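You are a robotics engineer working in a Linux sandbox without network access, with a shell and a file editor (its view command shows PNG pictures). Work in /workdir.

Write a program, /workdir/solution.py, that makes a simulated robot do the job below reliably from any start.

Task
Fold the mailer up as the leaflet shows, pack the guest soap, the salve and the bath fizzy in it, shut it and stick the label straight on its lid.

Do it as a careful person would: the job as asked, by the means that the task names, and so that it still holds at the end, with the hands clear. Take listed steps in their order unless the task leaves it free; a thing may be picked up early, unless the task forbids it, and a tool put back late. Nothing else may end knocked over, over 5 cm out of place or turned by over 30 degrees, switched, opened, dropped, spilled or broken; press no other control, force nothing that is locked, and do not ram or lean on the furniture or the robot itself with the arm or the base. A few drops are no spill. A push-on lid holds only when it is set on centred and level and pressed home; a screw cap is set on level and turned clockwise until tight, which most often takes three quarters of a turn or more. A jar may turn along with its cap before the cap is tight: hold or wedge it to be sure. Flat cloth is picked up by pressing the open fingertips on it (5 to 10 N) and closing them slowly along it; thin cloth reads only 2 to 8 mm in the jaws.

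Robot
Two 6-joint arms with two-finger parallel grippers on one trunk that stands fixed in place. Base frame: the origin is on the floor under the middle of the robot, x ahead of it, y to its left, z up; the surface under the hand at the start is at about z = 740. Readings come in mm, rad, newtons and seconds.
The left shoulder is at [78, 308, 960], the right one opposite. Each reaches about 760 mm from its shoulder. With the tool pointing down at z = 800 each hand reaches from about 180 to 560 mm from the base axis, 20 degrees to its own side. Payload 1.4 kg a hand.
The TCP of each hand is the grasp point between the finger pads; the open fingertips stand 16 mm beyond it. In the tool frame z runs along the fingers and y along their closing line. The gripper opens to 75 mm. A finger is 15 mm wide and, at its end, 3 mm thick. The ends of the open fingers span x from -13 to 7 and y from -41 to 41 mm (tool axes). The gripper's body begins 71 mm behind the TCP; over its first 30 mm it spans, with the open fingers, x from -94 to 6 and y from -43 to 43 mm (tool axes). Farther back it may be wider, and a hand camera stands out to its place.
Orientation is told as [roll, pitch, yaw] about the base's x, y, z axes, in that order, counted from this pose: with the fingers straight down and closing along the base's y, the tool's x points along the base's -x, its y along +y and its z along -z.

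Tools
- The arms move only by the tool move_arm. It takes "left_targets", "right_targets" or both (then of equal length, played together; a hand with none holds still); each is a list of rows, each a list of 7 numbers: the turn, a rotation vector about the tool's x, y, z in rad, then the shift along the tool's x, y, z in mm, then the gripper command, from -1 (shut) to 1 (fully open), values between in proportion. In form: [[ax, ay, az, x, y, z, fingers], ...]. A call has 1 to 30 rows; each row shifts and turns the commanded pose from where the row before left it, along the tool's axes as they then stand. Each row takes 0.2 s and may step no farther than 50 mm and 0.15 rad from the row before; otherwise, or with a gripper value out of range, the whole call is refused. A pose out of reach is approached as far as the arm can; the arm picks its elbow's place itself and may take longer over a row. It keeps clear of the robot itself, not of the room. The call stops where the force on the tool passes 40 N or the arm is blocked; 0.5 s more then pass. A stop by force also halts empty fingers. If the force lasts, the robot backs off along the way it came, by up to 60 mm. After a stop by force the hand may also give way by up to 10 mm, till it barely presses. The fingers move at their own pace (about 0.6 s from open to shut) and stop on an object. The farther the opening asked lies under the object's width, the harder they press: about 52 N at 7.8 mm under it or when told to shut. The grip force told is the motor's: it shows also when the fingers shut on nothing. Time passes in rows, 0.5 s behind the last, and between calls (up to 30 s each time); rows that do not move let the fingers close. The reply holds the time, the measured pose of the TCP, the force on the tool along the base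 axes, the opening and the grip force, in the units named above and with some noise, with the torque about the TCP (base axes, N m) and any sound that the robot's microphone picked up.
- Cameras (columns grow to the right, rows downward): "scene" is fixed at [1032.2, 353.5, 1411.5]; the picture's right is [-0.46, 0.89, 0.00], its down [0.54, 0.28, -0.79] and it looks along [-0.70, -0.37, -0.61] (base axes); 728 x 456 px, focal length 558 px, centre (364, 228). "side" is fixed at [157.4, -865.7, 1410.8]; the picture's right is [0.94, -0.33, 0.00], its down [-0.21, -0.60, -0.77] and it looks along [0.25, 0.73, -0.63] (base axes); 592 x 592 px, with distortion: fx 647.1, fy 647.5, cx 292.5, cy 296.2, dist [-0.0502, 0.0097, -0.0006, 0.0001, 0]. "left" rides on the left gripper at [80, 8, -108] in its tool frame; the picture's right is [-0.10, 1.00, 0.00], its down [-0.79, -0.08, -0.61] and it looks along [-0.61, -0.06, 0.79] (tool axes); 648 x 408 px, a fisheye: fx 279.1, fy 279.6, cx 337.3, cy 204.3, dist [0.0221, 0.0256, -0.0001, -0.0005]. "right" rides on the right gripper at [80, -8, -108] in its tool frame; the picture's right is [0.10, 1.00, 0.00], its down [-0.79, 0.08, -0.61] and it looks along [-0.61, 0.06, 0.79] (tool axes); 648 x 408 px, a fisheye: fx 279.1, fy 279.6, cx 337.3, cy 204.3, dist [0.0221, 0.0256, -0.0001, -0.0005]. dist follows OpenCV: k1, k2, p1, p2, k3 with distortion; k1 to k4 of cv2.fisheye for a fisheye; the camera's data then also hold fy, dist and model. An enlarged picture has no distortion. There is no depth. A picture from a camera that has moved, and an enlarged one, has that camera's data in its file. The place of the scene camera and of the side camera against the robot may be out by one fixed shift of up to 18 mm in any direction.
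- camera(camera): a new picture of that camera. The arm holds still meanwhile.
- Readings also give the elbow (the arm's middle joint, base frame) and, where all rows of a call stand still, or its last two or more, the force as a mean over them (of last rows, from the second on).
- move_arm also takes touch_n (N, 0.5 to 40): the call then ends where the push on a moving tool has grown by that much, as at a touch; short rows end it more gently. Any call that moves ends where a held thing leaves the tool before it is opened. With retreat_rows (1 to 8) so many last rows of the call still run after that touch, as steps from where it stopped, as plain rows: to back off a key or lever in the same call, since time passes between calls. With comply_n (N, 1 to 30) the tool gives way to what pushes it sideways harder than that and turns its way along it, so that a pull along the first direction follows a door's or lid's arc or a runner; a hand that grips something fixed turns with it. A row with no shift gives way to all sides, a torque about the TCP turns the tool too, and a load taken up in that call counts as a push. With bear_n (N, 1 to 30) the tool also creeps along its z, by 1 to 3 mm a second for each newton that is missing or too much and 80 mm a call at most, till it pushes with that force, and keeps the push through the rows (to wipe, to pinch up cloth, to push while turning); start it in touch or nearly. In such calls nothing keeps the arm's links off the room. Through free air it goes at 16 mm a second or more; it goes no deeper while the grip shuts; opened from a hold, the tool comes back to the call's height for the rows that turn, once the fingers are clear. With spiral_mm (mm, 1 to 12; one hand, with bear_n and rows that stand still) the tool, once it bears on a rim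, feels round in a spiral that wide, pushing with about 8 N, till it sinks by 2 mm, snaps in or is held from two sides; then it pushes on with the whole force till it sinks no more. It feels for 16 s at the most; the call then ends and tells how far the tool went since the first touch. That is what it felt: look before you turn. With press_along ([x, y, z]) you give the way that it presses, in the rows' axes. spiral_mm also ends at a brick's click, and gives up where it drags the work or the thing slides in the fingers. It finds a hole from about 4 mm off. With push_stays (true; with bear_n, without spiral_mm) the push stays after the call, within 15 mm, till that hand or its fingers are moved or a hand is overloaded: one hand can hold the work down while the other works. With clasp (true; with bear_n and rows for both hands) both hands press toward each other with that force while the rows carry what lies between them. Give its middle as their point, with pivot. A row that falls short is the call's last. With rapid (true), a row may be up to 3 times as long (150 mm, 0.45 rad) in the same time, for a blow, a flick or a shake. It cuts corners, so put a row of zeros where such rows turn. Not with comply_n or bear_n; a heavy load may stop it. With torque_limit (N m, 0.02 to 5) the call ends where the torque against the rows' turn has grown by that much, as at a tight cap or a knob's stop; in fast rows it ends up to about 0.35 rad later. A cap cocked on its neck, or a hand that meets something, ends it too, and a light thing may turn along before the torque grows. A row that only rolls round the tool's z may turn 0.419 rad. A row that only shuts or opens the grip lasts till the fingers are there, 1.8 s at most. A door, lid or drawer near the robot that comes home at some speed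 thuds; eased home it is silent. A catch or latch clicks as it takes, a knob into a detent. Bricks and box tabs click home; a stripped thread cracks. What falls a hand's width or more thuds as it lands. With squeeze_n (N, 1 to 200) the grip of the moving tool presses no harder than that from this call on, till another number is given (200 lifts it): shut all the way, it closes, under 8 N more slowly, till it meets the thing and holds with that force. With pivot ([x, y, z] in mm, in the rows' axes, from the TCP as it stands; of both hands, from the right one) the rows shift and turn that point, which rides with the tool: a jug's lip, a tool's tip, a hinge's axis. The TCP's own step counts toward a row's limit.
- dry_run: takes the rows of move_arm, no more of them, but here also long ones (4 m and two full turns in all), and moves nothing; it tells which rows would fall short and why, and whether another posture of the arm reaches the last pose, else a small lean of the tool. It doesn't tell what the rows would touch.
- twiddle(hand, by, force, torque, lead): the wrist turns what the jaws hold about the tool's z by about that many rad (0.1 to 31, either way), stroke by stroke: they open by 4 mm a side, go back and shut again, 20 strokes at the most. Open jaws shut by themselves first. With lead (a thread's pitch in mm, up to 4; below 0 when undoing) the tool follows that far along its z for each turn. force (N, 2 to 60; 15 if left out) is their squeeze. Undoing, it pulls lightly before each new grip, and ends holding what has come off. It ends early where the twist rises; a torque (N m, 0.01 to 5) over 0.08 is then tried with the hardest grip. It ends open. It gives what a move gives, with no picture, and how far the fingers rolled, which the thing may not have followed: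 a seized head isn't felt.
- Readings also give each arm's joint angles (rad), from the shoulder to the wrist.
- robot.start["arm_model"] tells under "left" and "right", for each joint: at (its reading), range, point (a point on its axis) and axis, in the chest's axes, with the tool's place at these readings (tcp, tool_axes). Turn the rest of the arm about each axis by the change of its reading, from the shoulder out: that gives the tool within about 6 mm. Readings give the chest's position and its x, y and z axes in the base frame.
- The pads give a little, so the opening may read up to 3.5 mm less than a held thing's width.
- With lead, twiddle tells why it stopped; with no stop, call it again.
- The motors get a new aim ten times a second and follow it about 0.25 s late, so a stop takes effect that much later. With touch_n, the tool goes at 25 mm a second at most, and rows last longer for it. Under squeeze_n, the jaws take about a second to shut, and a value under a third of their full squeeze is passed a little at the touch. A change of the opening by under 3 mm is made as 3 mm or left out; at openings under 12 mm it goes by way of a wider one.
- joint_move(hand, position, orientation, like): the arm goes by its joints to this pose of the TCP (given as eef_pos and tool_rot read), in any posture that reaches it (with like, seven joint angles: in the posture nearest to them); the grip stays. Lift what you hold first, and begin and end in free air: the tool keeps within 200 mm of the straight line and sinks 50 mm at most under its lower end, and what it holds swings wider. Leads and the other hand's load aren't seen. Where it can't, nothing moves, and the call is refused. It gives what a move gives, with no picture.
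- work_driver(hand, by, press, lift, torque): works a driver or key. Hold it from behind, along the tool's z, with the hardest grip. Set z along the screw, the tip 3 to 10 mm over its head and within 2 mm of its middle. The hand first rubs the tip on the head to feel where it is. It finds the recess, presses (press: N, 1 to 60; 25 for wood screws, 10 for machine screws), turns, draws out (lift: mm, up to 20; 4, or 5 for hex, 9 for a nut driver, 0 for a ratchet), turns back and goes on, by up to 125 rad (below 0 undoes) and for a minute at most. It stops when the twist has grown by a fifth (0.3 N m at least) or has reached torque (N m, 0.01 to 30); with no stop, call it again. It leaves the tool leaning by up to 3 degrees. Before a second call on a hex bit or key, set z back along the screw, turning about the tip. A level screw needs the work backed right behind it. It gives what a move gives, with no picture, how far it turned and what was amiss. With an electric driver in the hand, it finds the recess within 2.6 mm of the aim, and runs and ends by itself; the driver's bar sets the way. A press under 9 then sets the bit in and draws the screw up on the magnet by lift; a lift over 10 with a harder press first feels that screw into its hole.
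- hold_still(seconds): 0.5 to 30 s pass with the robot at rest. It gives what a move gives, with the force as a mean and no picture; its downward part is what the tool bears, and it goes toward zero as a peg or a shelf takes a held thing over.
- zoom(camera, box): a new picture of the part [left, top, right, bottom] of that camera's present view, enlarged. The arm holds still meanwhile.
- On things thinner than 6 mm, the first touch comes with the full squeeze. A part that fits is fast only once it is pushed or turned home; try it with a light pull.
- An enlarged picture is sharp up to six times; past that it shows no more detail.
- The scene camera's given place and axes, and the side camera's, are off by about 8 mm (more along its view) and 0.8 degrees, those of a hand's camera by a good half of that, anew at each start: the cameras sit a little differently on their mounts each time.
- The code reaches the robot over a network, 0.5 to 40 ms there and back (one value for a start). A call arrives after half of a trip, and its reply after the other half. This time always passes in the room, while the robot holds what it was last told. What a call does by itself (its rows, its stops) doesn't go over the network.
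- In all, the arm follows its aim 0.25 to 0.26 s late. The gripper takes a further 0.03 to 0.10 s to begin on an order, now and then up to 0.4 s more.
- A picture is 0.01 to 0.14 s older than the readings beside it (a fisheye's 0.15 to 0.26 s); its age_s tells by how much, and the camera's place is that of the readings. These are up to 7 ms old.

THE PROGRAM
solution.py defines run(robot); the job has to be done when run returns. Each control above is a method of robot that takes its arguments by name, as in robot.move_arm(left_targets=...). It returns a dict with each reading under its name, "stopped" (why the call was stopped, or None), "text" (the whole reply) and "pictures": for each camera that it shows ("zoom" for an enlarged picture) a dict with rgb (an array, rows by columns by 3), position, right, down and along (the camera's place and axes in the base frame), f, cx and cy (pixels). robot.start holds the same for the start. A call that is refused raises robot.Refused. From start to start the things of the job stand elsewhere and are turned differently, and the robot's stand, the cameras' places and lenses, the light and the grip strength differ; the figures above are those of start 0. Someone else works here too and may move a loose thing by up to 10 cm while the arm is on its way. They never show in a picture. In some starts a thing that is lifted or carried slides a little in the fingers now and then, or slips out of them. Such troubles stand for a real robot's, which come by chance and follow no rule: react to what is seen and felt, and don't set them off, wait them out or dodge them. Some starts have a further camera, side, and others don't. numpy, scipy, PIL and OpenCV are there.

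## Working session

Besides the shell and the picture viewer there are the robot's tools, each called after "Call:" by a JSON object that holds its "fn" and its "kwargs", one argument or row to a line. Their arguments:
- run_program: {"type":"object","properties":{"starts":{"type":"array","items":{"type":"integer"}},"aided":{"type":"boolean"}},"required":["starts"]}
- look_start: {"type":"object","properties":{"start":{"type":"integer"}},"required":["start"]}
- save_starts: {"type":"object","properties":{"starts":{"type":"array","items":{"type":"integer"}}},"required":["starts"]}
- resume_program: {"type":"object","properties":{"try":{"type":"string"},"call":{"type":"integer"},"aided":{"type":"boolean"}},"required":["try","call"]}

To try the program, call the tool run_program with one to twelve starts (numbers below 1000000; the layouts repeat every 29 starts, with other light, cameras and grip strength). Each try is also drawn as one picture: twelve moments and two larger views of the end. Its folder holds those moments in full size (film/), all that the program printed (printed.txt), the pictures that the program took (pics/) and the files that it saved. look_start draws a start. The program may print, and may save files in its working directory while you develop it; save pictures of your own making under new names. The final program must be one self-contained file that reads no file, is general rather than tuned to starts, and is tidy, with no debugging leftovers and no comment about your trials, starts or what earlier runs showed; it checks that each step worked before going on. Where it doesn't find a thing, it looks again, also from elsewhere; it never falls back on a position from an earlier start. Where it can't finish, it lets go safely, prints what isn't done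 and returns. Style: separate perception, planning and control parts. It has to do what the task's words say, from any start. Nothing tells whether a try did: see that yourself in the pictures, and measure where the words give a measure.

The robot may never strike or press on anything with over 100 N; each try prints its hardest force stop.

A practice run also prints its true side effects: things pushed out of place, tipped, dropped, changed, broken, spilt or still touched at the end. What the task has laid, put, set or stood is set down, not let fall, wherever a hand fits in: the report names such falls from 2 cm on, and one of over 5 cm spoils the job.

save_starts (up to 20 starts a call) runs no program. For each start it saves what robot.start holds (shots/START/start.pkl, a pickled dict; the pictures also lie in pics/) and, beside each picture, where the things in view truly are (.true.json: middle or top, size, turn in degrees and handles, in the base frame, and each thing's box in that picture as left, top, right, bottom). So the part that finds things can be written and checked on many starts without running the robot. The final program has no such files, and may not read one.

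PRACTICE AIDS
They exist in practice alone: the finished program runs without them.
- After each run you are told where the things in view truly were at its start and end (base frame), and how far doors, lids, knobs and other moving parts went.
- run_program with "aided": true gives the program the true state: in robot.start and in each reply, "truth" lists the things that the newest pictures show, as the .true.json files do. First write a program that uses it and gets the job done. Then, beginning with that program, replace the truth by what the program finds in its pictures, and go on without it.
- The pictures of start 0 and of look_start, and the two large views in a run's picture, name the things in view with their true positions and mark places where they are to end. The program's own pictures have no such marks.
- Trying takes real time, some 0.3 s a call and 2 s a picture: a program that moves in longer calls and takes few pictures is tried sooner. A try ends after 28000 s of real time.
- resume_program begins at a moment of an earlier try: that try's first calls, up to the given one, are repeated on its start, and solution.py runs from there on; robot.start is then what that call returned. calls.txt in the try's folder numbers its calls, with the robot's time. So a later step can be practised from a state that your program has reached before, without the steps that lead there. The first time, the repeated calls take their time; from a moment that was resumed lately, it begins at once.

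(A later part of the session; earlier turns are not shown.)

View /workdir/tmp/r0.png

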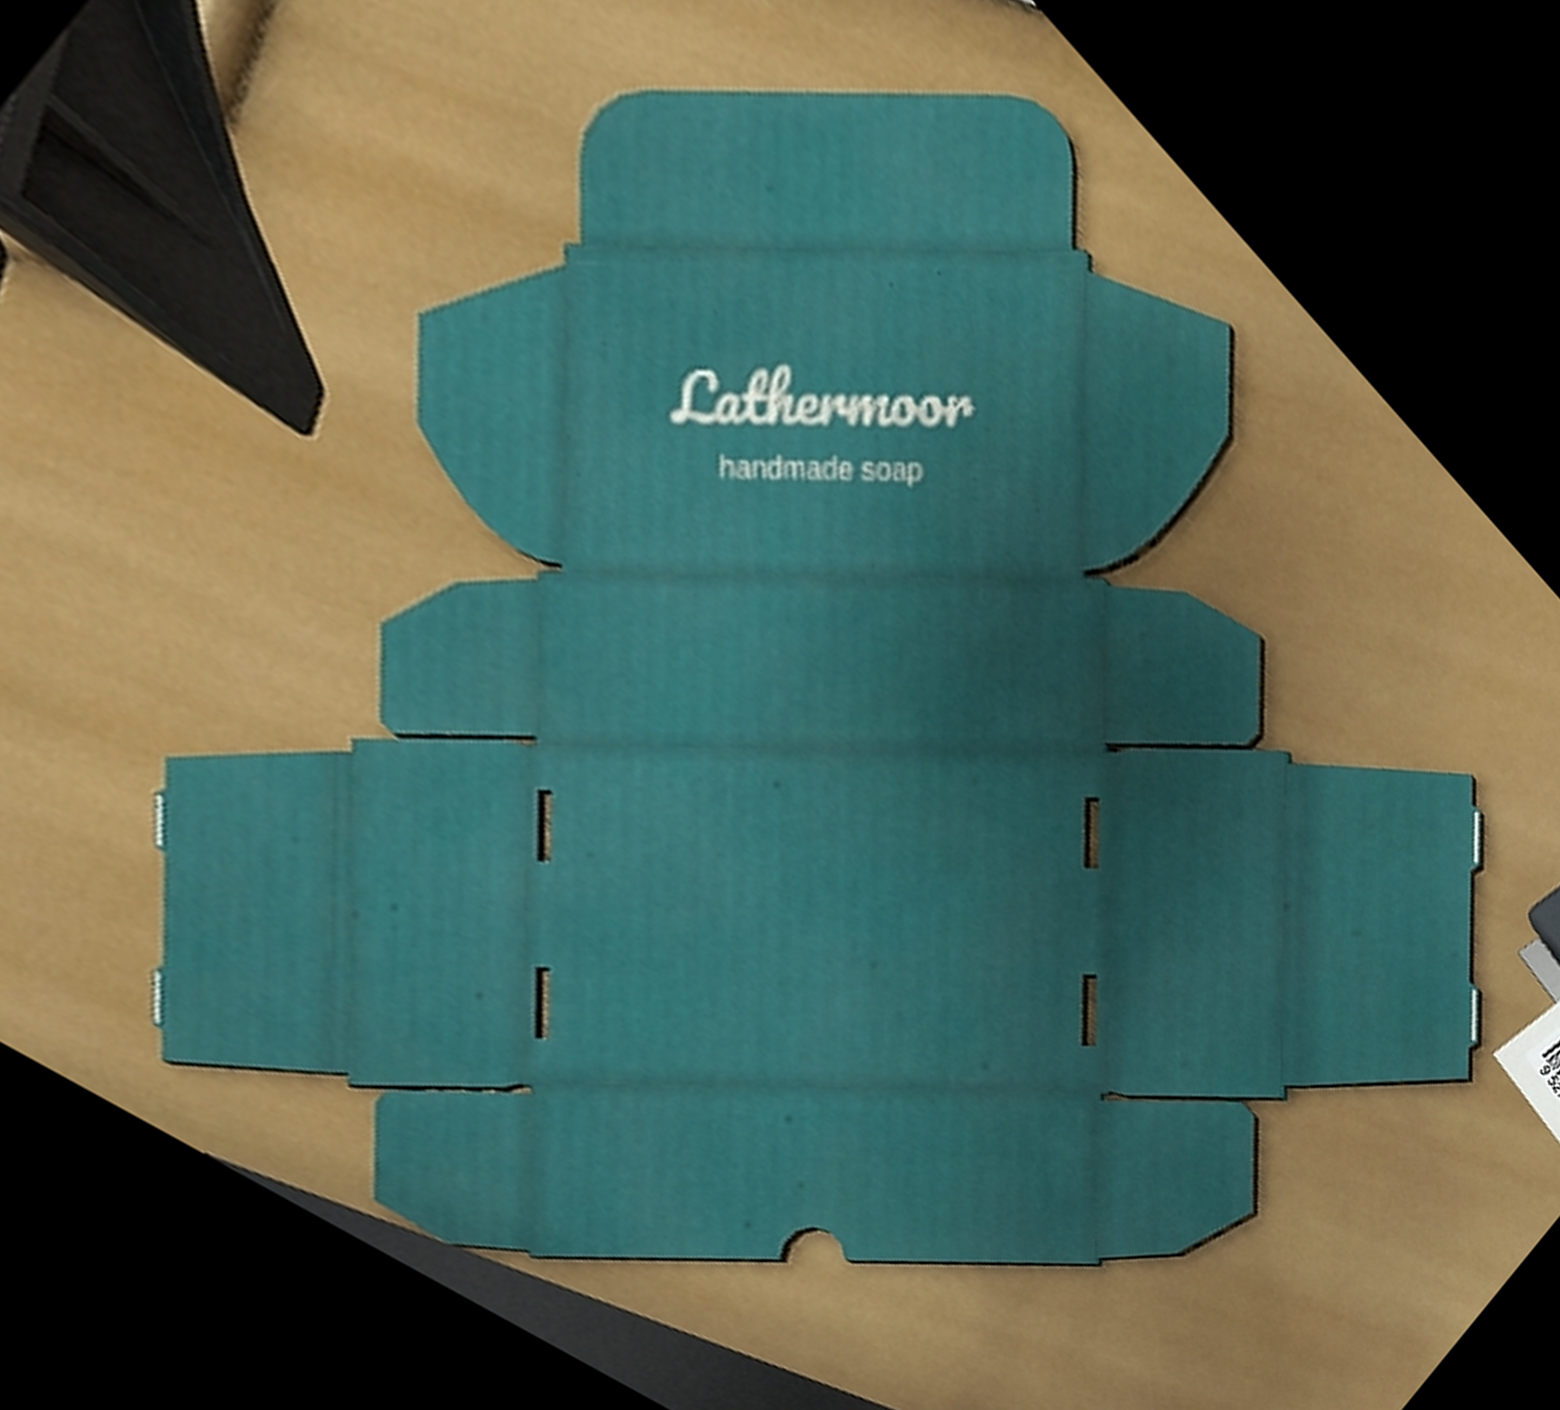

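View /workdir/tmp/r1.png

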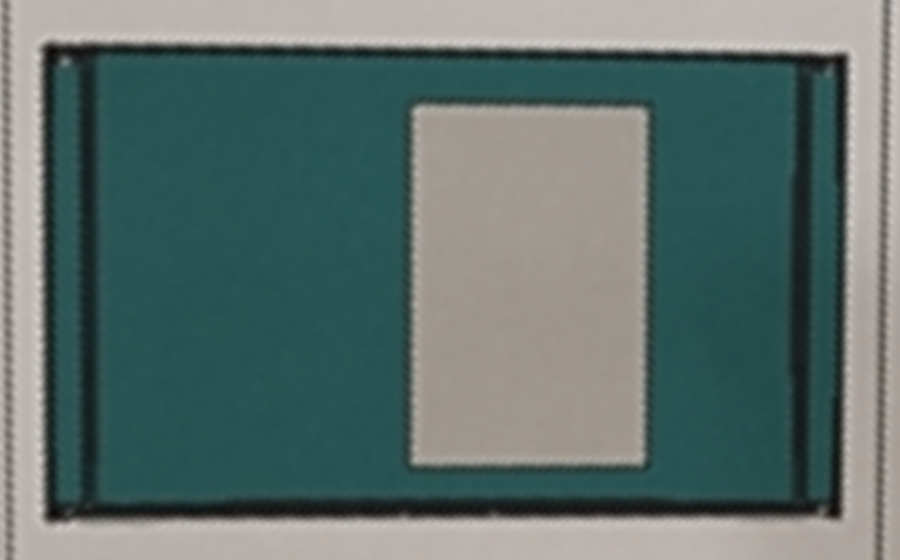

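```bash
cd /workdir; mkdir -p src exp
cat > exp/lib0.py <<'EOF'
import numpy as np, pickle
from scipy.spatial.transform import Rotation as Rot
R0=np.diag([-1.,1,-1])
def rv(w): return Rot.from_rotvec(w).as_matrix()
def logR(R): return Rot.from_matrix(R).as_rotvec()
def rpy(a): return Rot.from_euler('xyz',a).as_matrix()@R0
def meas(r,h): return np.array(r[h+'_eef_pos']), rpy(r[h+'_tool_rot'])
class Bot:
    def __init__(s,robot):
        s.r=robot; s.last=robot.start; s.cmd={h:meas(s.last,h) for h in('left','right')}; s.g={'left':1,'right':1}; s.log=[]
    def go(s,h,p,R,g=None,v=40,w=0.14,**kw):
        p0,Ra=s.cmd[h]; p=np.array(p,float); dw=logR(Ra.T@R)
        n=int(max(1,np.ceil(np.linalg.norm(p-p0)/v),np.ceil(np.linalg.norm(dw)/w)))
        if g is not None: s.g[h]=g
        rows=[]; Rc=Ra
        for i in range(n):
            rows.append([*(dw/n),*(Rc.T@(p-p0)/n),s.g[h]]); Rc=Rc@rv(dw/n)
        for i in range(0,n,30):
            s.last=s.r.move_arm(**{h+'_targets':[[float(x) for x in r] for r in rows[i:i+30]]},**kw)
        s.cmd[h]=(p,R); pm,Rm=meas(s.last,h)
        print(h,'cmd',p.round(1),'err',(pm-p).round(1),np.degrees(logR(Rm@R.T)).round(2),'F',s.last[h+'_contact_force'],'gap',s.last[h+'_finger_gap'],s.last['stopped'],'t',s.last['clock'],list(s.last['pictures']))
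        return s.last
    def snap(s,c):
        r=s.r.camera(camera=c); s.log.append((c,{k:v for k,v in s.last.items() if k!='pictures'},r)); return r
EOF
cat > exp/e1.py <<'EOF'
def run(robot):
    b=Bot(robot)
    r=b.go('right',[336,-205,900],rpy([0,0,0])); print(r['text']); print(r.keys())
    for i in range(3): b.go('right',[336,-205,900],rpy([0,0,0]))
    b.go('right',[336,-105,900],rpy([0,0,0.6]))
    b.go('right',[436,-105,900],rpy([0,-0.5,0.6]))
    b.go('right',[336,-205,900],rpy([0,0,0]))
    for i in range(4): b.go('right',[338+2*i,-205,900],rpy([0,0,0]))
    for i in range(4): b.go('right',[342-2*i,-205,900],rpy([0,0,0]))
    for i in range(4): b.go('right',[336,-205,902+2*i],rpy([0,0,0]))
    for i in range(4): b.go('right',[336,-205,906-2*i],rpy([0,0,0]))
    r=b.snap('right'); print(r['text'], r.keys())
    print(robot.dry_run(right_targets=[[0,0,0,-500,0,0,1]])['text'])
    b.go('right',[336,-205,900],rpy([0,0,0]),g=-1)
    b.snap('right')
    robot.zoom(camera='right',box=[250,130,420,240])
    b.go('right',[312,-195,790],rpy([0,0,0]))
    r=b.go('right',[312,-195,740],rpy([0,0,0]),touch_n=3,v=3); print(r['text'])
    r=robot.hold_still(seconds=0.5); print(r['text'])
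    r=robot.zoom(camera='side', box=[140,240,430,480]); print([t['name'] for t in r['truth']])
    b.snap('right')
EOF
cat exp/lib0.py exp/e1.py > solution.py
```

```text
(no output)
```

Call:
{"fn": "run_program", "kwargs": {
  "starts": [0],
  "aided": true
}}

```text
start 0: the program ran to its end; ended at 25 s after 33 calls; force stops 0; side effects: wj mailer is still touched; picture: runs/004_start0/film.png
truly, at the start (base frame, mm): mailer middle [312.0, -195.0, 741.0], turned -70.0 degrees; guest soap middle [507.0, 251.0, 757.0], turned 5.0 degrees; mailer inside top [316.0, -193.0, 743.0], turned -70.0 degrees; salve middle [477.0, 180.0, 756.0], turned -3.0 degrees; bath fizzy middle [545.0, 135.0, 756.0], turned -178.0 degrees; label middle [348.0, -520.0, 815.0], turned -123.0 degrees; mailer back wall middle [393.0, -166.0, 741.0], turned to -0.0 degrees (shut 90.0, open 0.0); body lotion bottle middle [267.0, 564.0, 842.0], turned 1.0 degrees; body wash bottle middle [385.0, 572.0, 1155.0], turned 0.0 degrees; mailer front wall middle [232.0, -223.0, 741.0], turned to 0.0 degrees (shut 90.0, open 0.0); mailer right outer wall middle [355.0, -315.0, 741.0], turned to -0.0 degrees (shut 90.0, open 0.0); body lotion bottle middle [384.0, 561.0, 842.0], turned -2.0 degrees; body wash bottle middle [326.0, 613.0, 1155.0], turned 7.0 degrees; mailer right back ear middle [432.0, -279.0, 741.0], turned to 0.0 degrees (shut 90.0, open 0.0); mailer left outer wall middle [269.0, -75.0, 741.0], turned to -0.0 degrees (shut 90.0, open 0.0); mailer left back ear middle [351.0, -54.0, 741.0], turned to 0.0 degrees (shut 90.0, open 0.0)
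truly, at the end (base frame, mm): mailer middle [312.0, -195.0, 741.0], turned -70.0 degrees; guest soap middle [507.0, 251.0, 757.0], turned 5.0 degrees; mailer inside top [316.0, -193.0, 743.0], turned -70.0 degrees; salve middle [477.0, 180.0, 756.0], turned -3.0 degrees; bath fizzy middle [545.0, 135.0, 756.0], turned -178.0 degrees; label middle [348.0, -520.0, 815.0], turned -123.0 degrees; mailer back wall middle [393.0, -166.0, 741.0], turned to -0.0 degrees (shut 90.0, open 0.0); mailer front wall middle [232.0, -223.0, 742.0], turned to 0.0 degrees (shut 90.0, open 0.0); mailer left outer wall middle [269.0, -75.0, 742.0], turned to 0.0 degrees (shut 90.0, open 0.0); mailer right outer wall middle [355.0, -315.0, 742.0], turned to 0.0 degrees (shut 90.0, open 0.0); mailer left back ear middle [351.0, -54.0, 742.0], turned to 0.0 degrees (shut 90.0, open 0.0); mailer left front ear middle [193.0, -110.0, 742.0], turned to 0.0 degrees (shut 90.0, open 0.0); mailer right back ear middle [432.0, -279.0, 742.0], turned to 0.0 degrees (shut 90.0, open 0.0); mailer right front ear middle [273.0, -336.0, 742.0], turned to 0.0 degrees (shut 90.0, open 0.0); mailer left wall top middle [259.0, -44.0, 742.0], turned to -0.0 degrees (shut 90.0, open 0.0); mailer right wall top middle [366.0, -345.0, 742.0], turned to -0.0 degrees (shut 90.0, open 0.0)
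truly, parts that move: mailer back wall turns from 90 (shut) to 0 (open) degrees: -0 at the start, -0 to -0 on the way, -0 at the end; mailer front wall turns from 90 (shut) to 0 (open) degrees: 0 at the start, 0 to 0 on the way, 0 at the end; mailer right outer wall turns from 90 (shut) to 0 (open) degrees: -0 at the start, -0 to -0 on the way, 0 at the end; mailer right back ear turns from 90 (shut) to 0 (open) degrees: 0 at the start, 0 to 0 on the way, 0 at the end; mailer left outer wall turns from 90 (shut) to 0 (open) degrees: -0 at the start, -0 to -0 on the way, 0 at the end; mailer left back ear turns from 90 (shut) to 0 (open) degrees: 0 at the start, 0 to 0 on the way, 0 at the end; mailer right wall top turns from 90 (shut) to 0 (open) degrees: 0 at the start, 0 to 0 on the way, -0 at the end; mailer right front ear turns from 90 (shut) to 0 (open) degrees: -0 at the start, -0 to -0 on the way, 0 at the end
[ 336. -205.  900.] err [0.4 0.1 0.6] [0.   0.17 0.  ] F [-3.5, -1.6, -0.2] gap 0.0 None t 20.1 []
right cmd [ 312. -195.  790.] err [-0.9 -1.7  1.3] [-0.    0.29  0.23] F [0.8, -0.9, 2.3] gap 0.0 None t 21.2 []
right cmd [ 312. -195.  740.] err [-0.8 -0.6 19.7] [-0.11  0.4   0.11] F [2.7, 0.6, 0.1] gap 0.0 stopped in row 13 (right hand): the force on the tool changed by as much as was asked; the commanded pose now lies on the row's line, as far along as the tool got t 24.3 []
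clock: 24.3
left_eef_pos: [287.9, 421.7, 997.7]
left_tool_rot: [0.009, 0.0, 0.003]
left_contact_force: [-0.1, 0.2, -0.6]
left_ft_torque: [0.0, 0.0, 0.0]
left_finger_gap: 75.0
left_grip_force: 0.1
left_joint angles: [-0.417, 0.096, 0.0, 1.655, 1.388, 1.58, -0.414]
left_elbow: [102.0, 318.0, 1223.1]
right_eef_pos: [311.2, -195.6, 759.7]
right_tool_rot: [-0.002, 0.007, 0.002]
right_contact_force: [2.7, 0.6, 0.1]
right_ft_torque: [-0.09, 0.0, 0.0]
right_finger_gap: 0.0
right_grip_force: 39.7
right_joint angles: [0.339, 0.513, 0.0, 2.154, 0.482, 1.569, 0.337]
right_elbow: [200.8, -250.1, 1190.1]
right joints allow a turn about the tool's z of: [1.745, -2.443]
chest position: [-0.0, 0.0, 960.1]
chest axes: [[1.0, 0.0, 0.0], [0.0, 1.0, 0.0], [0.0, 0.0, 1.0]]
stopped in row 13 (right hand): the force on the tool changed by as much as was asked; the commanded pose now lies on the row's line, as far along as the tool got
clock: 25.3
left_eef_pos: [288.0, 421.7, 997.7]
left_tool_rot: [0.009, 0.0, 0.003]
left_contact_force: [-0.8, 0.3, -0.4]
left_mean force: [0.15, 0.11, -0.23]
left_ft_torque: [0.01, 0.03, 0.02]
left_finger_gap: 75.0
left_grip_force: 0.1
left_joint angles: [-0.417, 0.096, 0.0, 1.655, 1.388, 1.58, -0.414]
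left_elbow: [102.0, 318.0, 1223.1]
right_eef_pos: [311.3, -195.5, 759.8]
right_tool_rot: [0.0, 0.007, 0.002]
right_contact_force: [-1.5, -0.6, 0.8]
right_mean force: [-0.03, -0.19, 0.52]
right_ft_torque: [0.03, -0.07, 0.0]
right_finger_gap: 0.0
right_grip_force: 40.0
right_joint angles: [0.339, 0.513, 0.0, 2.154, 0.482, 1.569, 0.337]
right_elbow: [200.8, -250.1, 1190.1]
chest position: [-0.0, 0.0, 960.1]
chest axes: [[1.0, 0.0, 0.0], [0.0, 1.0, 0.0], [0.0, 0.0, 1.0]]
['mailer', 'guest soap', 'mailer inside', 'salve', 'bath fizzy', 'label', 'mailer back wall', 'mailer front wall', 'mailer left outer wall', 'mailer right outer wall', 'mailer left back ear', 'mailer left front ear', 'mailer right back ear', 'mailer right front ear', 'mailer left wall top', 'mailer right wall top']
```

```bash
cd /workdir; cat $(ls -d runs/* | tail -1)/printed.txt | grep -v '^left_\|^chest'
```

```text
right cmd [ 336. -205.  900.] err [-0.1 -1.5  2.2] [-0.11  0.17  0.11] F [0.8, 0.0, 2.3] gap 75.0 None t 0.9 []
clock: 0.9
right_eef_pos: [335.9, -206.5, 902.2]
right_tool_rot: [-0.002, 0.003, 0.002]
right_contact_force: [0.8, 0.0, 2.3]
right_ft_torque: [0.03, 0.12, 0.01]
right_finger_gap: 75.0
right_grip_force: 0.0
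right_joint angles: [0.286, 0.278, 0.0, 1.82, 1.047, 1.573, 0.284]
right_elbow: [148.1, -274.0, 1213.9]
right joints allow a turn about the tool's z of: [1.745, -2.443]
dict_keys(['stopped', 'text', 'clock', 'left_eef_pos', 'left_tool_rot', 'left_contact_force', 'left_ft_torque', 'left_finger_gap', 'left_grip_force', 'left_joint angles', 'left_elbow', 'right_eef_pos', 'right_tool_rot', 'right_contact_force', 'right_ft_torque', 'right_finger_gap', 'right_grip_force', 'right_joint angles', 'right_elbow', "right joints allow a turn about the tool's z of", 'chest position', 'chest axes', 'truth', 'pictures'])
right cmd [ 336. -205.  900.] err [-0.3 -1.4  2.1] [-0.11  0.17  0.11] F [-0.2, 0.2, 1.9] gap 75.0 None t 1.6 []
right cmd [ 336. -205.  900.] err [-0.3 -1.4  2.1] [-0.11  0.17  0.11] F [0.2, -0.2, 2.1] gap 75.0 None t 2.4 []
right cmd [ 336. -205.  900.] err [-0.3 -1.4  2.1] [-0.11  0.17  0.11] F [0.3, -0.6, 2.8] gap 75.0 None t 3.1 []
right cmd [ 336. -105.  900.] err [-0.3 -1.2 -0.1] [ 0.08  0.19 -0.29] F [-5.7, -3.7, -0.7] gap 75.0 None t 4.6 []
right cmd [ 436. -105.  900.] err [ 0.3 -1.3 -2.2] [-0.17  0.44 -0.23] F [2.1, 1.5, -0.1] gap 75.0 None t 5.9 []
right cmd [ 336. -205.  900.] err [ 0.6  1.2 -1. ] [-0.    0.11  0.17] F [2.8, 1.0, -0.1] gap 75.0 None t 7.6 []
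right cmd [ 338. -205.  900.] err [0.  1.3 0.1] [-0.    0.11  0.17] F [-4.9, -1.0, -1.0] gap 75.0 None t 8.3 []
right cmd [ 340. -205.  900.] err [-0.4  1.5 -0.1] [0.   0.   0.11] F [-4.8, -1.2, -0.8] gap 75.0 None t 9.0 []
right cmd [ 342. -205.  900.] err [ 0.3  1.7 -0.2] [0. 0. 0.] F [-4.0, -0.1, -1.0] gap 75.0 None t 9.7 []
right cmd [ 344. -205.  900.] err [0.3 1.9 0.2] [ 0.    0.   -0.06] F [-5.0, -0.6, -0.6] gap 75.0 None t 10.4 []
right cmd [ 342. -205.  900.] err [ 1.6  1.7 -0.1] [ 0.    0.11 -0.06] F [2.9, 1.2, 0.7] gap 75.0 None t 11.1 []
right cmd [ 340. -205.  900.] err [1.2 1.1 0.2] [ 0.    0.17 -0.11] F [4.3, 2.8, 1.0] gap 75.0 None t 11.8 []
right cmd [ 338. -205.  900.] err [1.4 0.6 0. ] [-0.11  0.17  0.  ] F [3.4, 0.5, 1.0] gap 75.0 None t 12.6 []
right cmd [ 336. -205.  900.] err [-0.2  0.2 -0.3] [-0.12  0.46  0.12] F [3.6, 1.0, -0.2] gap 75.0 None t 13.3 []
right cmd [ 336. -205.  902.] err [-0.4  0.2 -1.2] [-0.11  0.4   0.11] F [0.1, -0.9, -2.0] gap 75.0 None t 14.0 []
right cmd [ 336. -205.  904.] err [-0.3  0.5 -1.4] [-0.11  0.29  0.11] F [-0.2, -0.9, -3.0] gap 75.0 None t 14.7 []
right cmd [ 336. -205.  906.] err [-0.1  0.5 -1.3] [-0.11  0.29  0.11] F [-0.9, 0.4, -2.5] gap 75.0 None t 15.4 []
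right cmd [ 336. -205.  908.] err [ 0.3  0.7 -1.4] [-0.11  0.29  0.11] F [0.3, 0.9, -2.8] gap 75.0 None t 16.1 []
right cmd [ 336. -205.  906.] err [0.3 0.7 0.4] [-0.11  0.29  0.11] F [0.9, 0.4, -0.2] gap 75.0 None t 16.8 []
right cmd [ 336. -205.  904.] err [-0.2  0.5  1.3] [-0.11  0.29  0.11] F [2.2, 0.3, 2.3] gap 75.0 None t 17.5 []
right cmd [ 336. -205.  902.] err [-0.8  0.2  1.1] [-0.11  0.29  0.11] F [0.1, 0.7, 1.1] gap 75.0 None t 18.2 []
right cmd [ 336. -205.  900.] err [-0.2  0.1  1.3] [-0.11  0.29  0.  ] F [0.5, 0.4, 1.8] gap 75.0 None t 18.9 []
taken dict_keys(['stopped', 'text', 'taken', 'truth', 'pictures'])
right hand would fall short: row 1 (row 1: joint 4 at its end (1 is at the shoulder); short by 331.0 mm and 0.0 rad; no clear posture reaches the last pose from here)
right cmd [ 336. -205.  900.] err [0.4 0.1 0.6] [0.   0.17 0.  ] F [-3.5, -1.6, -0.2] gap 0.0 None t 20.1 []
right cmd [ 312. -195.  790.] err [-0.9 -1.7  1.3] [-0.    0.29  0.23] F [0.8, -0.9, 2.3] gap 0.0 None t 21.2 []
right cmd [ 312. -195.  740.] err [-0.8 -0.6 19.7] [-0.11  0.4   0.11] F [2.7, 0.6, 0.1] gap 0.0 stopped in row 13 (right hand): the force on the tool changed by as much as was asked; the commanded pose now lies on the row's line, as far along as the tool got t 24.3 []
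clock: 24.3
right_eef_pos: [311.2, -195.6, 759.7]
right_tool_rot: [-0.002, 0.007, 0.002]
right_contact_force: [2.7, 0.6, 0.1]
right_ft_torque: [-0.09, 0.0, 0.0]
right_finger_gap: 0.0
right_grip_force: 39.7
right_joint angles: [0.339, 0.513, 0.0, 2.154, 0.482, 1.569, 0.337]
right_elbow: [200.8, -250.1, 1190.1]
right joints allow a turn about the tool's z of: [1.745, -2.443]
stopped in row 13 (right hand): the force on the tool changed by as much as was asked; the commanded pose now lies on the row's line, as far along as the tool got
clock: 25.3
right_eef_pos: [311.3, -195.5, 759.8]
right_tool_rot: [0.0, 0.007, 0.002]
right_contact_force: [-1.5, -0.6, 0.8]
right_mean force: [-0.03, -0.19, 0.52]
right_ft_torque: [0.03, -0.07, 0.0]
right_finger_gap: 0.0
right_grip_force: 40.0
right_joint angles: [0.339, 0.513, 0.0, 2.154, 0.482, 1.569, 0.337]
right_elbow: [200.8, -250.1, 1190.1]
['mailer', 'guest soap', 'mailer inside', 'salve', 'bath fizzy', 'label', 'mailer back wall', 'mailer front wall', 'mailer left outer wall', 'mailer right outer wall', 'mailer left back ear', 'mailer left front ear', 'mailer right back ear', 'mailer right front ear', 'mailer left wall top', 'mailer right wall top']
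```

```bash
cd /workdir; ls runs/004_start0/pics/*.png; python3 mont.py tmp/m.png 2 700 $(ls runs/004_start0/pics/*.png | tail -4)
```

```text
runs/004_start0/pics/000_left.png
runs/004_start0/pics/000_right.png
runs/004_start0/pics/000_scene.png
runs/004_start0/pics/000_side.png
runs/004_start0/pics/027_right.png
runs/004_start0/pics/030_right.png
runs/004_start0/pics/031_zoom.png
runs/004_start0/pics/036_zoom.png
runs/004_start0/pics/037_right.png
```

View /workdir/tmp/m.png

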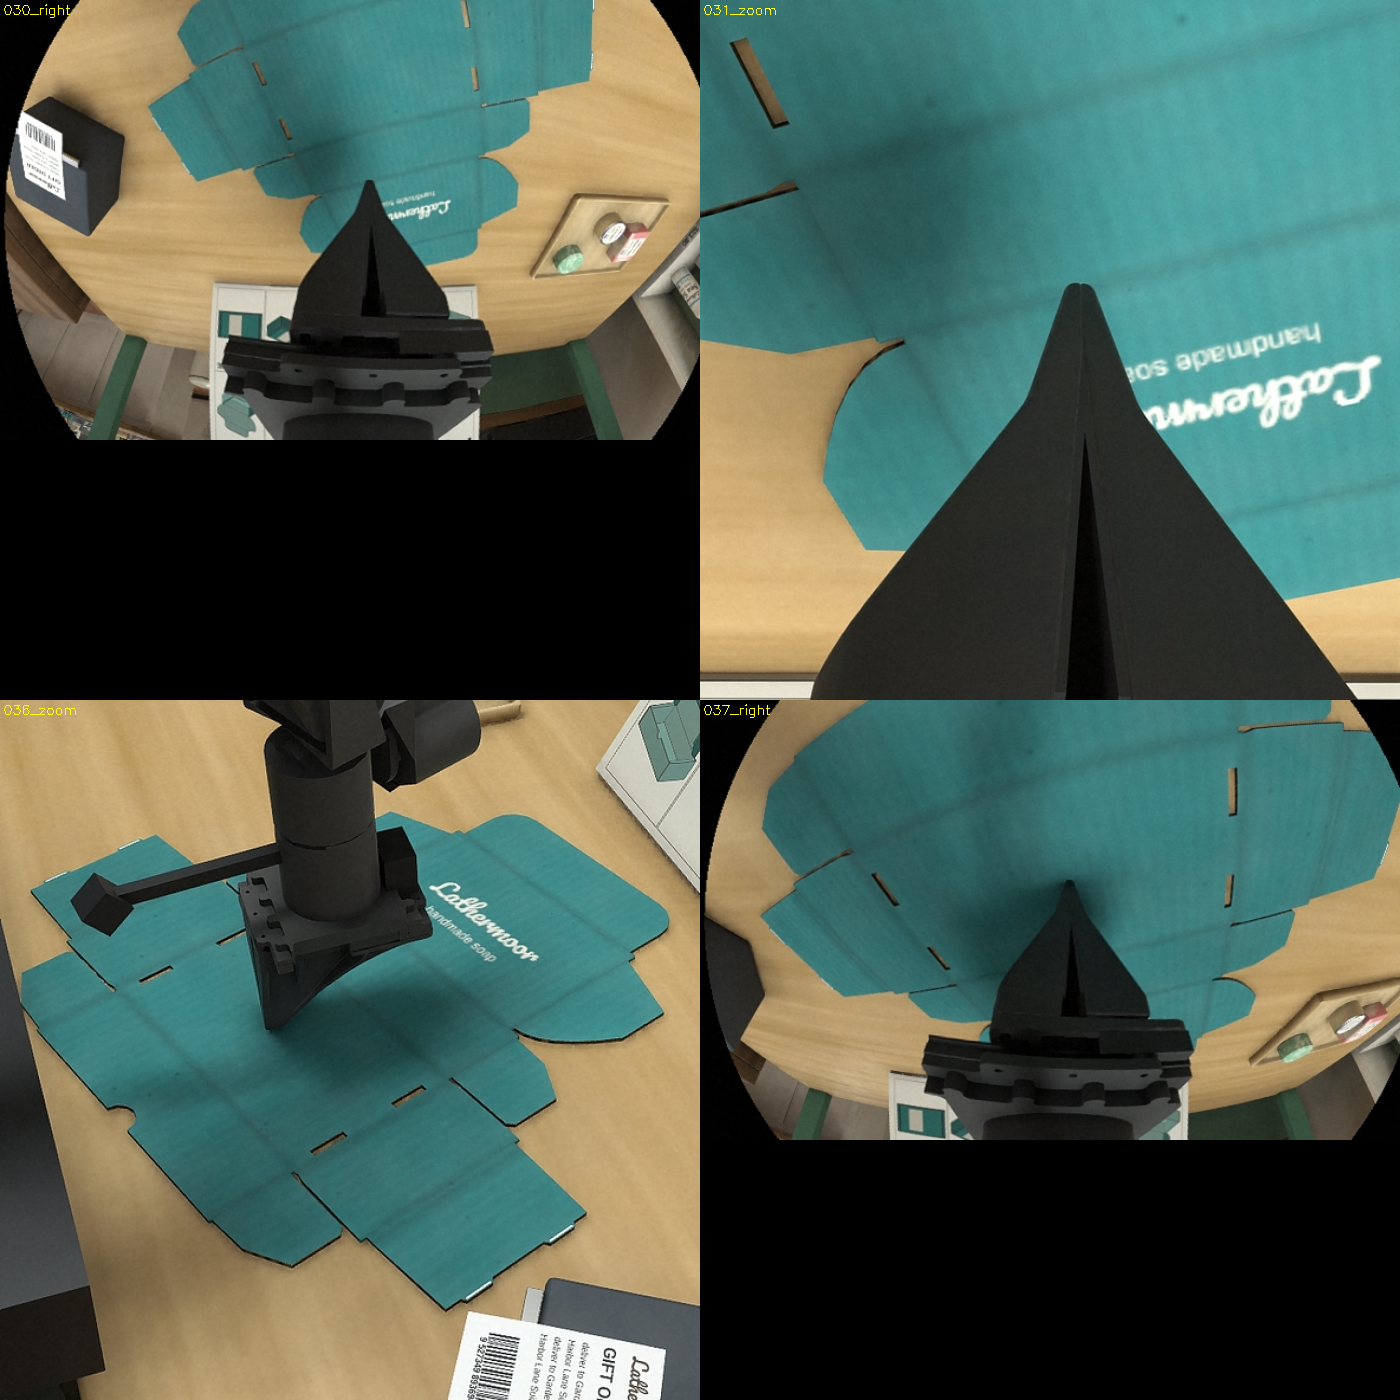

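```bash
cd /workdir; cat >> exp/lib0.py <<'EOF'
LO=np.array([-2.583,-1.536,0.035,-1.536,0.035,-2.059]); HI=np.array([3.019,2.059,3.054,1.536,3.107,2.059])
def unit(v): v=np.array(v,float); return v/np.linalg.norm(v)
def ik(h,p,R):
    p=np.array(p,float)
    if h=='left':
        M=np.diag([1.,-1,1]); p=M@p; R=M@R@M
    W=p-166.1*R[:,2]-44*R[:,0]-[60,-300,960]
    q1=np.arctan2(W[1],W[0]); e=np.array([np.cos(q1),np.sin(q1),0]); n=np.array([-e[1],e[0],0])
    z=R[:,2]; phi=np.arctan2(z@e,z[2])%(2*np.pi); d=np.sin(phi)*e+[0,0,np.cos(phi)]
    q5=np.pi/2-np.arcsin(z@n)
    a5=np.cross(n,d)
    q6=np.arctan2(np.cross(a5,R[:,0])@z,a5@R[:,0])
    J=W-74.3*d; r=J@e-20; hh=J[2]; D=np.hypot(r,hh)
    c=(D*D-264**2-252.24**2)/(2*264*252.24)
    if abs(c)>1: return None
    b=np.arccos(c); q2=np.arctan2(r,hh)-np.arctan2(252.24*np.sin(b),264+252.24*np.cos(b)); q3=b+0.2402
    return np.array([q1,q2,q3,phi-q2-q3,q5,q6])
def margin(h,p,R):
    q=ik(h,p,R)
    return -9 if q is None else min((q-LO).min(),(HI-q).min())
def frame(z,x):
    z=unit(z); x=unit(np.array(x,float)-z*(z@np.array(x,float))); return np.array([x,np.cross(z,x),z]).T
def project(c,P):
    P=np.asarray(P,float); d=P-np.array(c['position']); R=np.array([c['right'],c['down'],c['along']]); q=d@R.T
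    x,y=q[...,0]/q[...,2],q[...,1]/q[...,2]
    m=c.get('model')
    if m=='fisheye':
        r=np.hypot(q[...,0],q[...,1])+1e-9; th=np.arctan2(r,q[...,2]); k=c['dist']; td=th*(1+k[0]*th**2+k[1]*th**4+k[2]*th**6+k[3]*th**8); x=q[...,0]/r*td; y=q[...,1]/r*td
    elif m=='radial':
        k1,k2,p1,p2,k3=c['dist']; r2=x*x+y*y; s=1+k1*r2+k2*r2*r2+k3*r2**3; x,y=x*s+2*p1*x*y+p2*(r2+2*x*x),y*s+p1*(r2+2*y*y)+2*p2*x*y
    return np.stack([c['cx']+c['f']*x,c['cy']+c.get('fy',c['f'])*y],-1)
def zoom_at(robot,cam,P,rad):
    c=robot.start['pictures'][cam]; u,v=project(c,P); r=rad*c['f']/np.linalg.norm(np.array(P)-c['position']); H,W=c['rgb'].shape[:2]
    return robot.zoom(camera=cam,box=[int(max(0,u-r)),int(max(0,v-r)),int(min(W,u+r)),int(min(H,v+r))])
EOF
cat > exp/e2.py <<'EOF'
def run(robot):
    b=Bot(robot); cs=np.array(robot.start['pictures']['side']['position'])
    p=np.array([380,-250,900.]); v=unit(p-cs); dn=unit(np.array([0,0,-1])-v*(-v[2])); hz=np.cross(v,dn)
    if hz[0]<0: hz=-hz
    for R,g in ((frame(dn,-hz),-1),(frame(dn,-v),-1),(frame(dn,-v),1)):
        print(margin('right',p,R))
        b.go('right',p,R,g=g); b.go('right',p,R)
        for P,rad in((p-R[:,2]*90,150),(p-R[:,2]*25,60)):
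            r=zoom_at(robot,'side',P,rad); b.log.append(('side',b.last,r))
    b.go('right',[300,-250,950],rpy([0,0,0]),g=-1)
    rng=np.random.default_rng(0)
    for h in('right','left'):
        k=0
        while k<16:
            p=np.array([340,-170,830])+rng.uniform(-1,1,3)*[90,130,30]; R=rpy(rng.uniform(-1,1,3)*[.7,.6,1.5])
            if min(margin(h,b.cmd[h][0]*(1-t)+p*t,b.cmd[h][1]@rv(t*logR(b.cmd[h][1].T@R))) for t in np.linspace(.1,1,10))<0.1 or (p-166*R[:,2]-44*R[:,0])[0]<230: continue
            k+=1; b.go(h,p,R,g=-1); b.go(h,p,R); b.snap(h)
        if h=='right': b.go(h,[300,-450,1000],rpy([0,0,0]))
    pickle.dump(b.log,open('log.pkl','wb'))
EOF
python3 - <<'EOF'
import sys; sys.path.insert(0,'exp')
from lib0 import *
print(ik('left',[287.9, 421.6, 997.7],rpy([0.009, 0.0, 0.003])), ik('right',[311.2, -195.6, 759.7],rpy([-0.002, 0.007, 0.002])),ik('right',[336.1, -205.1, 956.9],rpy([0.004, 0.005, 0.003])))
EOF
cat exp/lib0.py exp/e2.py > solution.py
```

```text
[-0.41635178  0.09582385  1.65446317  1.38769043  1.57903833 -0.41336667] [0.33996629 0.51215958 2.15387953 0.48282069 1.57036223 0.33795771] [0.28598952 0.24207876 1.64521313 1.25798497 1.56555929 0.28298987]
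```

Call:
{"fn": "run_program", "kwargs": {
  "starts": [0],
  "aided": true
}}

```text
start 0: the program ran to its end; ended at 112 s after 110 calls; force stops 0; side effects: none; picture: runs/005_start0/film.png
truly, at the start (base frame, mm): mailer middle [312.0, -195.0, 741.0], turned -70.0 degrees; guest soap middle [507.0, 251.0, 757.0], turned 5.0 degrees; mailer inside top [316.0, -193.0, 743.0], turned -70.0 degrees; salve middle [477.0, 180.0, 756.0], turned -3.0 degrees; bath fizzy middle [545.0, 135.0, 756.0], turned -178.0 degrees; label middle [348.0, -520.0, 815.0], turned -123.0 degrees; mailer back wall middle [393.0, -166.0, 741.0], turned to -0.0 degrees (shut 90.0, open 0.0); body lotion bottle middle [267.0, 564.0, 842.0], turned 1.0 degrees; body wash bottle middle [385.0, 572.0, 1155.0], turned 0.0 degrees; mailer front wall middle [232.0, -223.0, 741.0], turned to 0.0 degrees (shut 90.0, open 0.0); mailer right outer wall middle [355.0, -315.0, 741.0], turned to -0.0 degrees (shut 90.0, open 0.0); body lotion bottle middle [384.0, 561.0, 842.0], turned -2.0 degrees; body wash bottle middle [326.0, 613.0, 1155.0], turned 7.0 degrees; mailer right back ear middle [432.0, -279.0, 741.0], turned to 0.0 degrees (shut 90.0, open 0.0); mailer left outer wall middle [269.0, -75.0, 741.0], turned to -0.0 degrees (shut 90.0, open 0.0); mailer left back ear middle [351.0, -54.0, 741.0], turned to 0.0 degrees (shut 90.0, open 0.0)
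truly, at the end (base frame, mm): mailer middle [312.0, -195.0, 741.0], turned -70.0 degrees; guest soap middle [507.0, 251.0, 757.0], turned 5.0 degrees; mailer inside top [316.0, -193.0, 743.0], turned -70.0 degrees; salve middle [477.0, 180.0, 756.0], turned -3.0 degrees; bath fizzy middle [545.0, 135.0, 756.0], turned -178.0 degrees; label middle [348.0, -520.0, 815.0], turned -123.0 degrees; mailer back wall middle [393.0, -166.0, 741.0], turned to -0.0 degrees (shut 90.0, open 0.0); mailer front wall middle [232.0, -223.0, 741.0], turned to 0.0 degrees (shut 90.0, open 0.0); mailer left outer wall middle [269.0, -75.0, 741.0], turned to -0.0 degrees (shut 90.0, open 0.0); mailer left back ear middle [351.0, -54.0, 741.0], turned to 0.0 degrees (shut 90.0, open 0.0); mailer left wall top middle [259.0, -44.0, 741.0], turned to 0.0 degrees (shut 90.0, open 0.0); mailer left front ear middle [193.0, -110.0, 741.0], turned to -0.0 degrees (shut 90.0, open 0.0); mailer right outer wall middle [355.0, -315.0, 741.0], turned to -0.0 degrees (shut 90.0, open 0.0); mailer lid middle [472.0, -138.0, 741.0], turned to -0.0 degrees (shut 90.0, open 0.0); mailer right back ear middle [432.0, -279.0, 741.0], turned to 0.0 degrees (shut 90.0, open 0.0); mailer left inner wall middle [248.0, -14.0, 741.0], turned to 0.0 degrees (shut 90.0, open 0.0)
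truly, parts that move: mailer back wall turns from 90 (shut) to 0 (open) degrees: -0 at the start, -0 to -0 on the way, -0 at the end; mailer front wall turns from 90 (shut) to 0 (open) degrees: 0 at the start, 0 to 0 on the way, 0 at the end; mailer right outer wall turns from 90 (shut) to 0 (open) degrees: -0 at the start, -0 to -0 on the way, -0 at the end; mailer right back ear turns from 90 (shut) to 0 (open) degrees: 0 at the start, 0 to 0 on the way, 0 at the end; mailer left outer wall turns from 90 (shut) to 0 (open) degrees: -0 at the start, -0 to -0 on the way, -0 at the end; mailer left back ear turns from 90 (shut) to 0 (open) degrees: 0 at the start, 0 to 0 on the way, 0 at the end; mailer right wall top turns from 90 (shut) to 0 (open) degrees: 0 at the start, 0 to 0 on the way, 0 at the end; mailer right inner wall turns from 90 (shut) to 0 (open) degrees: 0 at the start, 0 to 0 on the way, 0 at the end
5.4] err [ 0.9 -0.3  1.2] [ 0.12 -0.47 -0.31] F [5.2, -4.4, -2.5] gap 0.0 None t 80.3 []
left cmd [321.  -42.1 855.4] err [ 1.1 -0.1  1.1] [ 0.17 -0.44 -0.2 ] F [3.5, -2.7, -1.8] gap 0.0 None t 81.1 []
left cmd [ 291.8 -105.3  838.6] err [-0.3 -1.6  1.1] [-0.6   0.26  0.26] F [-1.9, 9.3, -0.1] gap 0.0 None t 83.6 []
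left cmd [ 291.8 -105.3  838.6] err [-0.5 -1.6  1.2] [-0.6   0.26  0.26] F [-0.4, 0.9, 1.0] gap 0.0 None t 84.3 []
left cmd [ 291.2 -119.2  841.7] err [-0.9  0.8 -0.8] [ 0.46 -0.09 -0.31] F [5.1, -5.2, -2.9] gap 0.0 None t 87.2 []
left cmd [ 291.2 -119.2  841.7] err [-0.9  1.  -1.3] [ 0.51  0.01 -0.2 ] F [3.0, -2.6, -1.9] gap 0.0 None t 88.0 []
left cmd [345.6 -81.3 829.2] err [-0.5  0.4 -0.6] [-0.08  0.36  0.27] F [6.4, -7.8, -0.9] gap 0.0 None t 91.1 []
left cmd [345.6 -81.3 829.2] err [-0.6  0.5 -0.8] [-0.13  0.45  0.3 ] F [5.3, -6.1, -0.2] gap 0.0 None t 91.8 []
left cmd [378.1 -80.5 840.7] err [ 1.6 -0.8  1.9] [-0.13 -0.66 -0.51] F [-8.8, 5.9, -0.6] gap 0.0 None t 94.3 []
left cmd [378.1 -80.5 840.7] err [ 1.6 -1.   1.8] [-0.13 -0.66 -0.51] F [-7.0, 5.4, 0.1] gap 0.0 None t 95.0 []
left cmd [ 285.7 -134.6  847.3] err [-1.7  0.3 -1.5] [-0.09  0.21 -0.09] F [3.4, -9.0, -0.9] gap 0.0 None t 97.6 []
left cmd [ 285.7 -134.6  847.3] err [-1.9  0.3 -1.7] [ 0.01  0.26 -0.09] F [3.1, -8.0, -0.4] gap 0.0 None t 98.3 []
left cmd [262.1 -99.  849.3] err [ 0.4 -0.6 -0.8] [ 0.07 -0.12 -0.45] F [2.1, -4.2, -0.1] gap 0.0 None t 99.6 []
left cmd [262.1 -99.  849.3] err [ 0.5 -0.5 -0.8] [ 0.16 -0.19 -0.42] F [3.8, -5.8, -0.6] gap 0.0 None t 100.3 []
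left cmd [ 315.  -150.   831.7] err [ 0.4 -1.4  1.6] [-0.15 -0.48 -0.36] F [1.6, -3.5, -0.1] gap 0.0 None t 102.6 []
left cmd [ 315.  -150.   831.7] err [ 0.4 -1.   1.3] [-0.1  -0.45 -0.25] F [1.2, -2.6, 0.7] gap 0.0 None t 103.3 []
left cmd [329.1 -98.9 830.1] err [-2.  -0.7 -0.6] [-0.08  0.44 -0.01] F [3.9, -6.8, -1.3] gap 0.0 None t 104.9 []
left cmd [329.1 -98.9 830.1] err [-2.1 -0.6 -0.9] [0.01 0.52 0.02] F [3.3, -5.3, -1.7] gap 0.0 None t 105.6 []
left cmd [ 371.2 -152.3  837.7] err [-0.3 -0.8  1.4] [-0.6   0.24  0.05] F [-4.7, 12.4, 0.5] gap 0.0 None t 108.3 []
left cmd [ 371.2 -152.3  837.7] err [-0.2 -1.1  1.7] [-0.55  0.15  0.03] F [-4.3, 9.2, 0.5] gap 0.0 None t 109.0 []
left cmd [ 317.4 -177.   813. ] err [-0.4  0.5 -1.2] [ 0.42 -0.14 -0.11] F [4.8, -9.5, -1.0] gap 0.0 None t 110.8 []
left cmd [ 317.4 -177.   813. ] err [-0.5 -0.  -1.2] [ 0.39 -0.18 -0.17] F [-0.8, 0.5, -1.9] gap 0.0 None t 111.5 []
```

```bash
cd /workdir; D=$(ls -d runs/* | tail -1); ls $D; head -30 $D/printed.txt | cut -c1-150;  python3 mont.py tmp/m.png 3 592 $(ls $D/pics/*zoom.png | sed -n '1p;3p;5p') $(ls $D/pics/*zoom.png | sed -n '2p;4p;6p')
```

```text
calls.txt
film
film.png
log.pkl
pics
printed.txt
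solution.py
-0.03415629113542229
right cmd [ 380. -250.  900.] err [-3.   2.5  2. ] [ 2.31 -0.26  1.19] F [-7.1, -3.2, -0.6] gap 0.0 None t 1.7 []
right cmd [ 380. -250.  900.] err [-3.   2.3  1.5] [ 2.22 -0.17  1.19] F [-4.5, -1.5, -0.4] gap 0.0 None t 2.5 []
0.016868382303035334
right cmd [ 380. -250.  900.] err [-2.7  0.8  2.7] [ 1.54 -0.54  0.98] F [0.4, 0.0, -0.8] gap 0.0 None t 5.5 []
right cmd [ 380. -250.  900.] err [-2.6  0.9  2.7] [ 1.63 -0.47  1.14] F [0.3, -0.4, -2.1] gap 0.0 None t 6.2 []
0.016868382303035334
right cmd [ 380. -250.  900.] err [-2.   2.   2.7] [ 1.79 -0.53  1.03] F [-0.6, -1.5, -0.5] gap 75.0 None t 7.3 []
right cmd [ 380. -250.  900.] err [-2.   2.   2.7] [ 1.79 -0.53  1.03] F [0.3, -0.8, 0.6] gap 75.0 None t 8.1 []
right cmd [ 300. -250.  950.] err [-3.3 -1.4  0.7] [ 1.78 -0.38  1.67] F [4.2, 1.1, 1.0] gap 0.0 None t 10.6 []
right cmd [ 364.7 -229.9  802.5] err [-1.6  6.3  2.8] [ 2.53 -0.18  0.89] F [0.3, -0.7, 3.0] gap 0.0 None t 13.3 []
right cmd [ 364.7 -229.9  802.5] err [-1.6  6.3  2.7] [ 2.53 -0.18  0.89] F [0.6, -0.5, 2.3] gap 0.0 None t 14.0 []
right cmd [ 303.9 -190.1  801.7] err [-3.2  2.7  4.2] [ 1.63 -0.78  1.47] F [-3.5, -2.4, 1.1] gap 0.0 None t 16.0 []
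right cmd [ 303.9 -190.1  801.7] err [-3.1  2.7  4.2] [ 1.63 -0.78  1.47] F [-3.2, -2.1, 0.8] gap 0.0 None t 16.7 []
right cmd [ 360.8 -200.2  859.8] err [-3.5  1.4  3.3] [ 1.4  -0.56  1.14] F [-7.2, 0.5, 0.7] gap 0.0 None t 19.0 []
right cmd [ 360.8 -200.2  859.8] err [-3.5  1.7  3.2] [ 1.52 -0.56  1.11] F [-6.6, 0.1, 0.5] gap 0.0 None t 19.7 []
right cmd [ 373.9 -198.9  808.1] err [-3.7  5.8  3.9] [ 1.9  -0.2   1.33] F [6.3, -1.1, -2.5] gap 0.0 None t 21.8 []
right cmd [ 373.9 -198.9  808.1] err [-3.8  5.9  3.8] [ 2.   -0.13  1.38] F [4.5, -0.1, -1.6] gap 0.0 None t 22.6 []
right cmd [337.5 -68.7 856. ] err [-7.5  4.6  9.1] [ 2.2  -0.53  1.31] F [-5.6, -4.9, 0.2] gap 0.0 None t 24.0 []
right cmd [337.5 -68.7 856. ] err [-6.9  4.1  9. ] [ 2.2  -0.53  1.2 ] F [-3.8, -2.1, 0.6] gap 0.0 None t 24.7 []
right cmd [ 357.  -212.1  823.5] err [-2.1  3.5  1.8] [ 1.7  -0.54  0.63] F [-3.8, 1.3, 0.7] gap 0.0 None t 27.2 []
right cmd [ 357.  -212.1  823.5] err [-2.1  3.4  1.8] [ 1.7  -0.54  0.63] F [-3.8, 0.0, 0.2] gap 0.0 None t 27.9 []
right cmd [265.1 -83.5 847.2] err [-5.8 -0.1  7.1] [ 1.8  -0.89  1.41] F [0.7, -0.3, 1.2] gap 0.0 None t 31.2 []
right cmd [265.1 -83.5 847.2] err [-5.8 -0.1  7.1] [ 1.8  -0.89  1.41] F [0.7, -0.3, 2.5] gap 0.0 None t 31.9 []
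right cmd [ 310.5 -260.9  827. ] err [-3.1  3.4 -0.1] [ 2.22 -0.1   1.1 ] F [2.7, 2.0, -0.2] gap 0.0 None t 34.2 []
right cmd [ 310.5 -260.9  827. ] err [-3.2  3.6 -0.2] [ 2.22 -0.1   1.1 ] F [2.5, 1.7, -0.5] gap 0.0 None t 34.9 []
right cmd [ 322.8 -248.4  805.4] err [-1.2  4.6  2.4] [ 1.82 -0.77  1.06] F [-3.9, -1.1, 1.0] gap 0.0 None t 38.0 []
right cmd [ 322.8 -248.4  805.4] err [-1.4  4.5  2.1] [ 1.86 -0.61  0.97] F [-0.4, -0.2, 1.8] gap 0.0 None t 38.7 []
right cmd [329.3 -51.8 830. ] err [-7.5  3.3  8.5] [ 2.05 -0.46  0.82] F [-2.8, -6.9, -0.4] gap 0.0 None t 40.9 []
right cmd [329.3 -51.8 830. ] err [-7.4  3.5  8.5] [ 2.16 -0.47  0.82] F [-3.6, -4.0, 0.0] gap 0.0 None t 41.6 []
```

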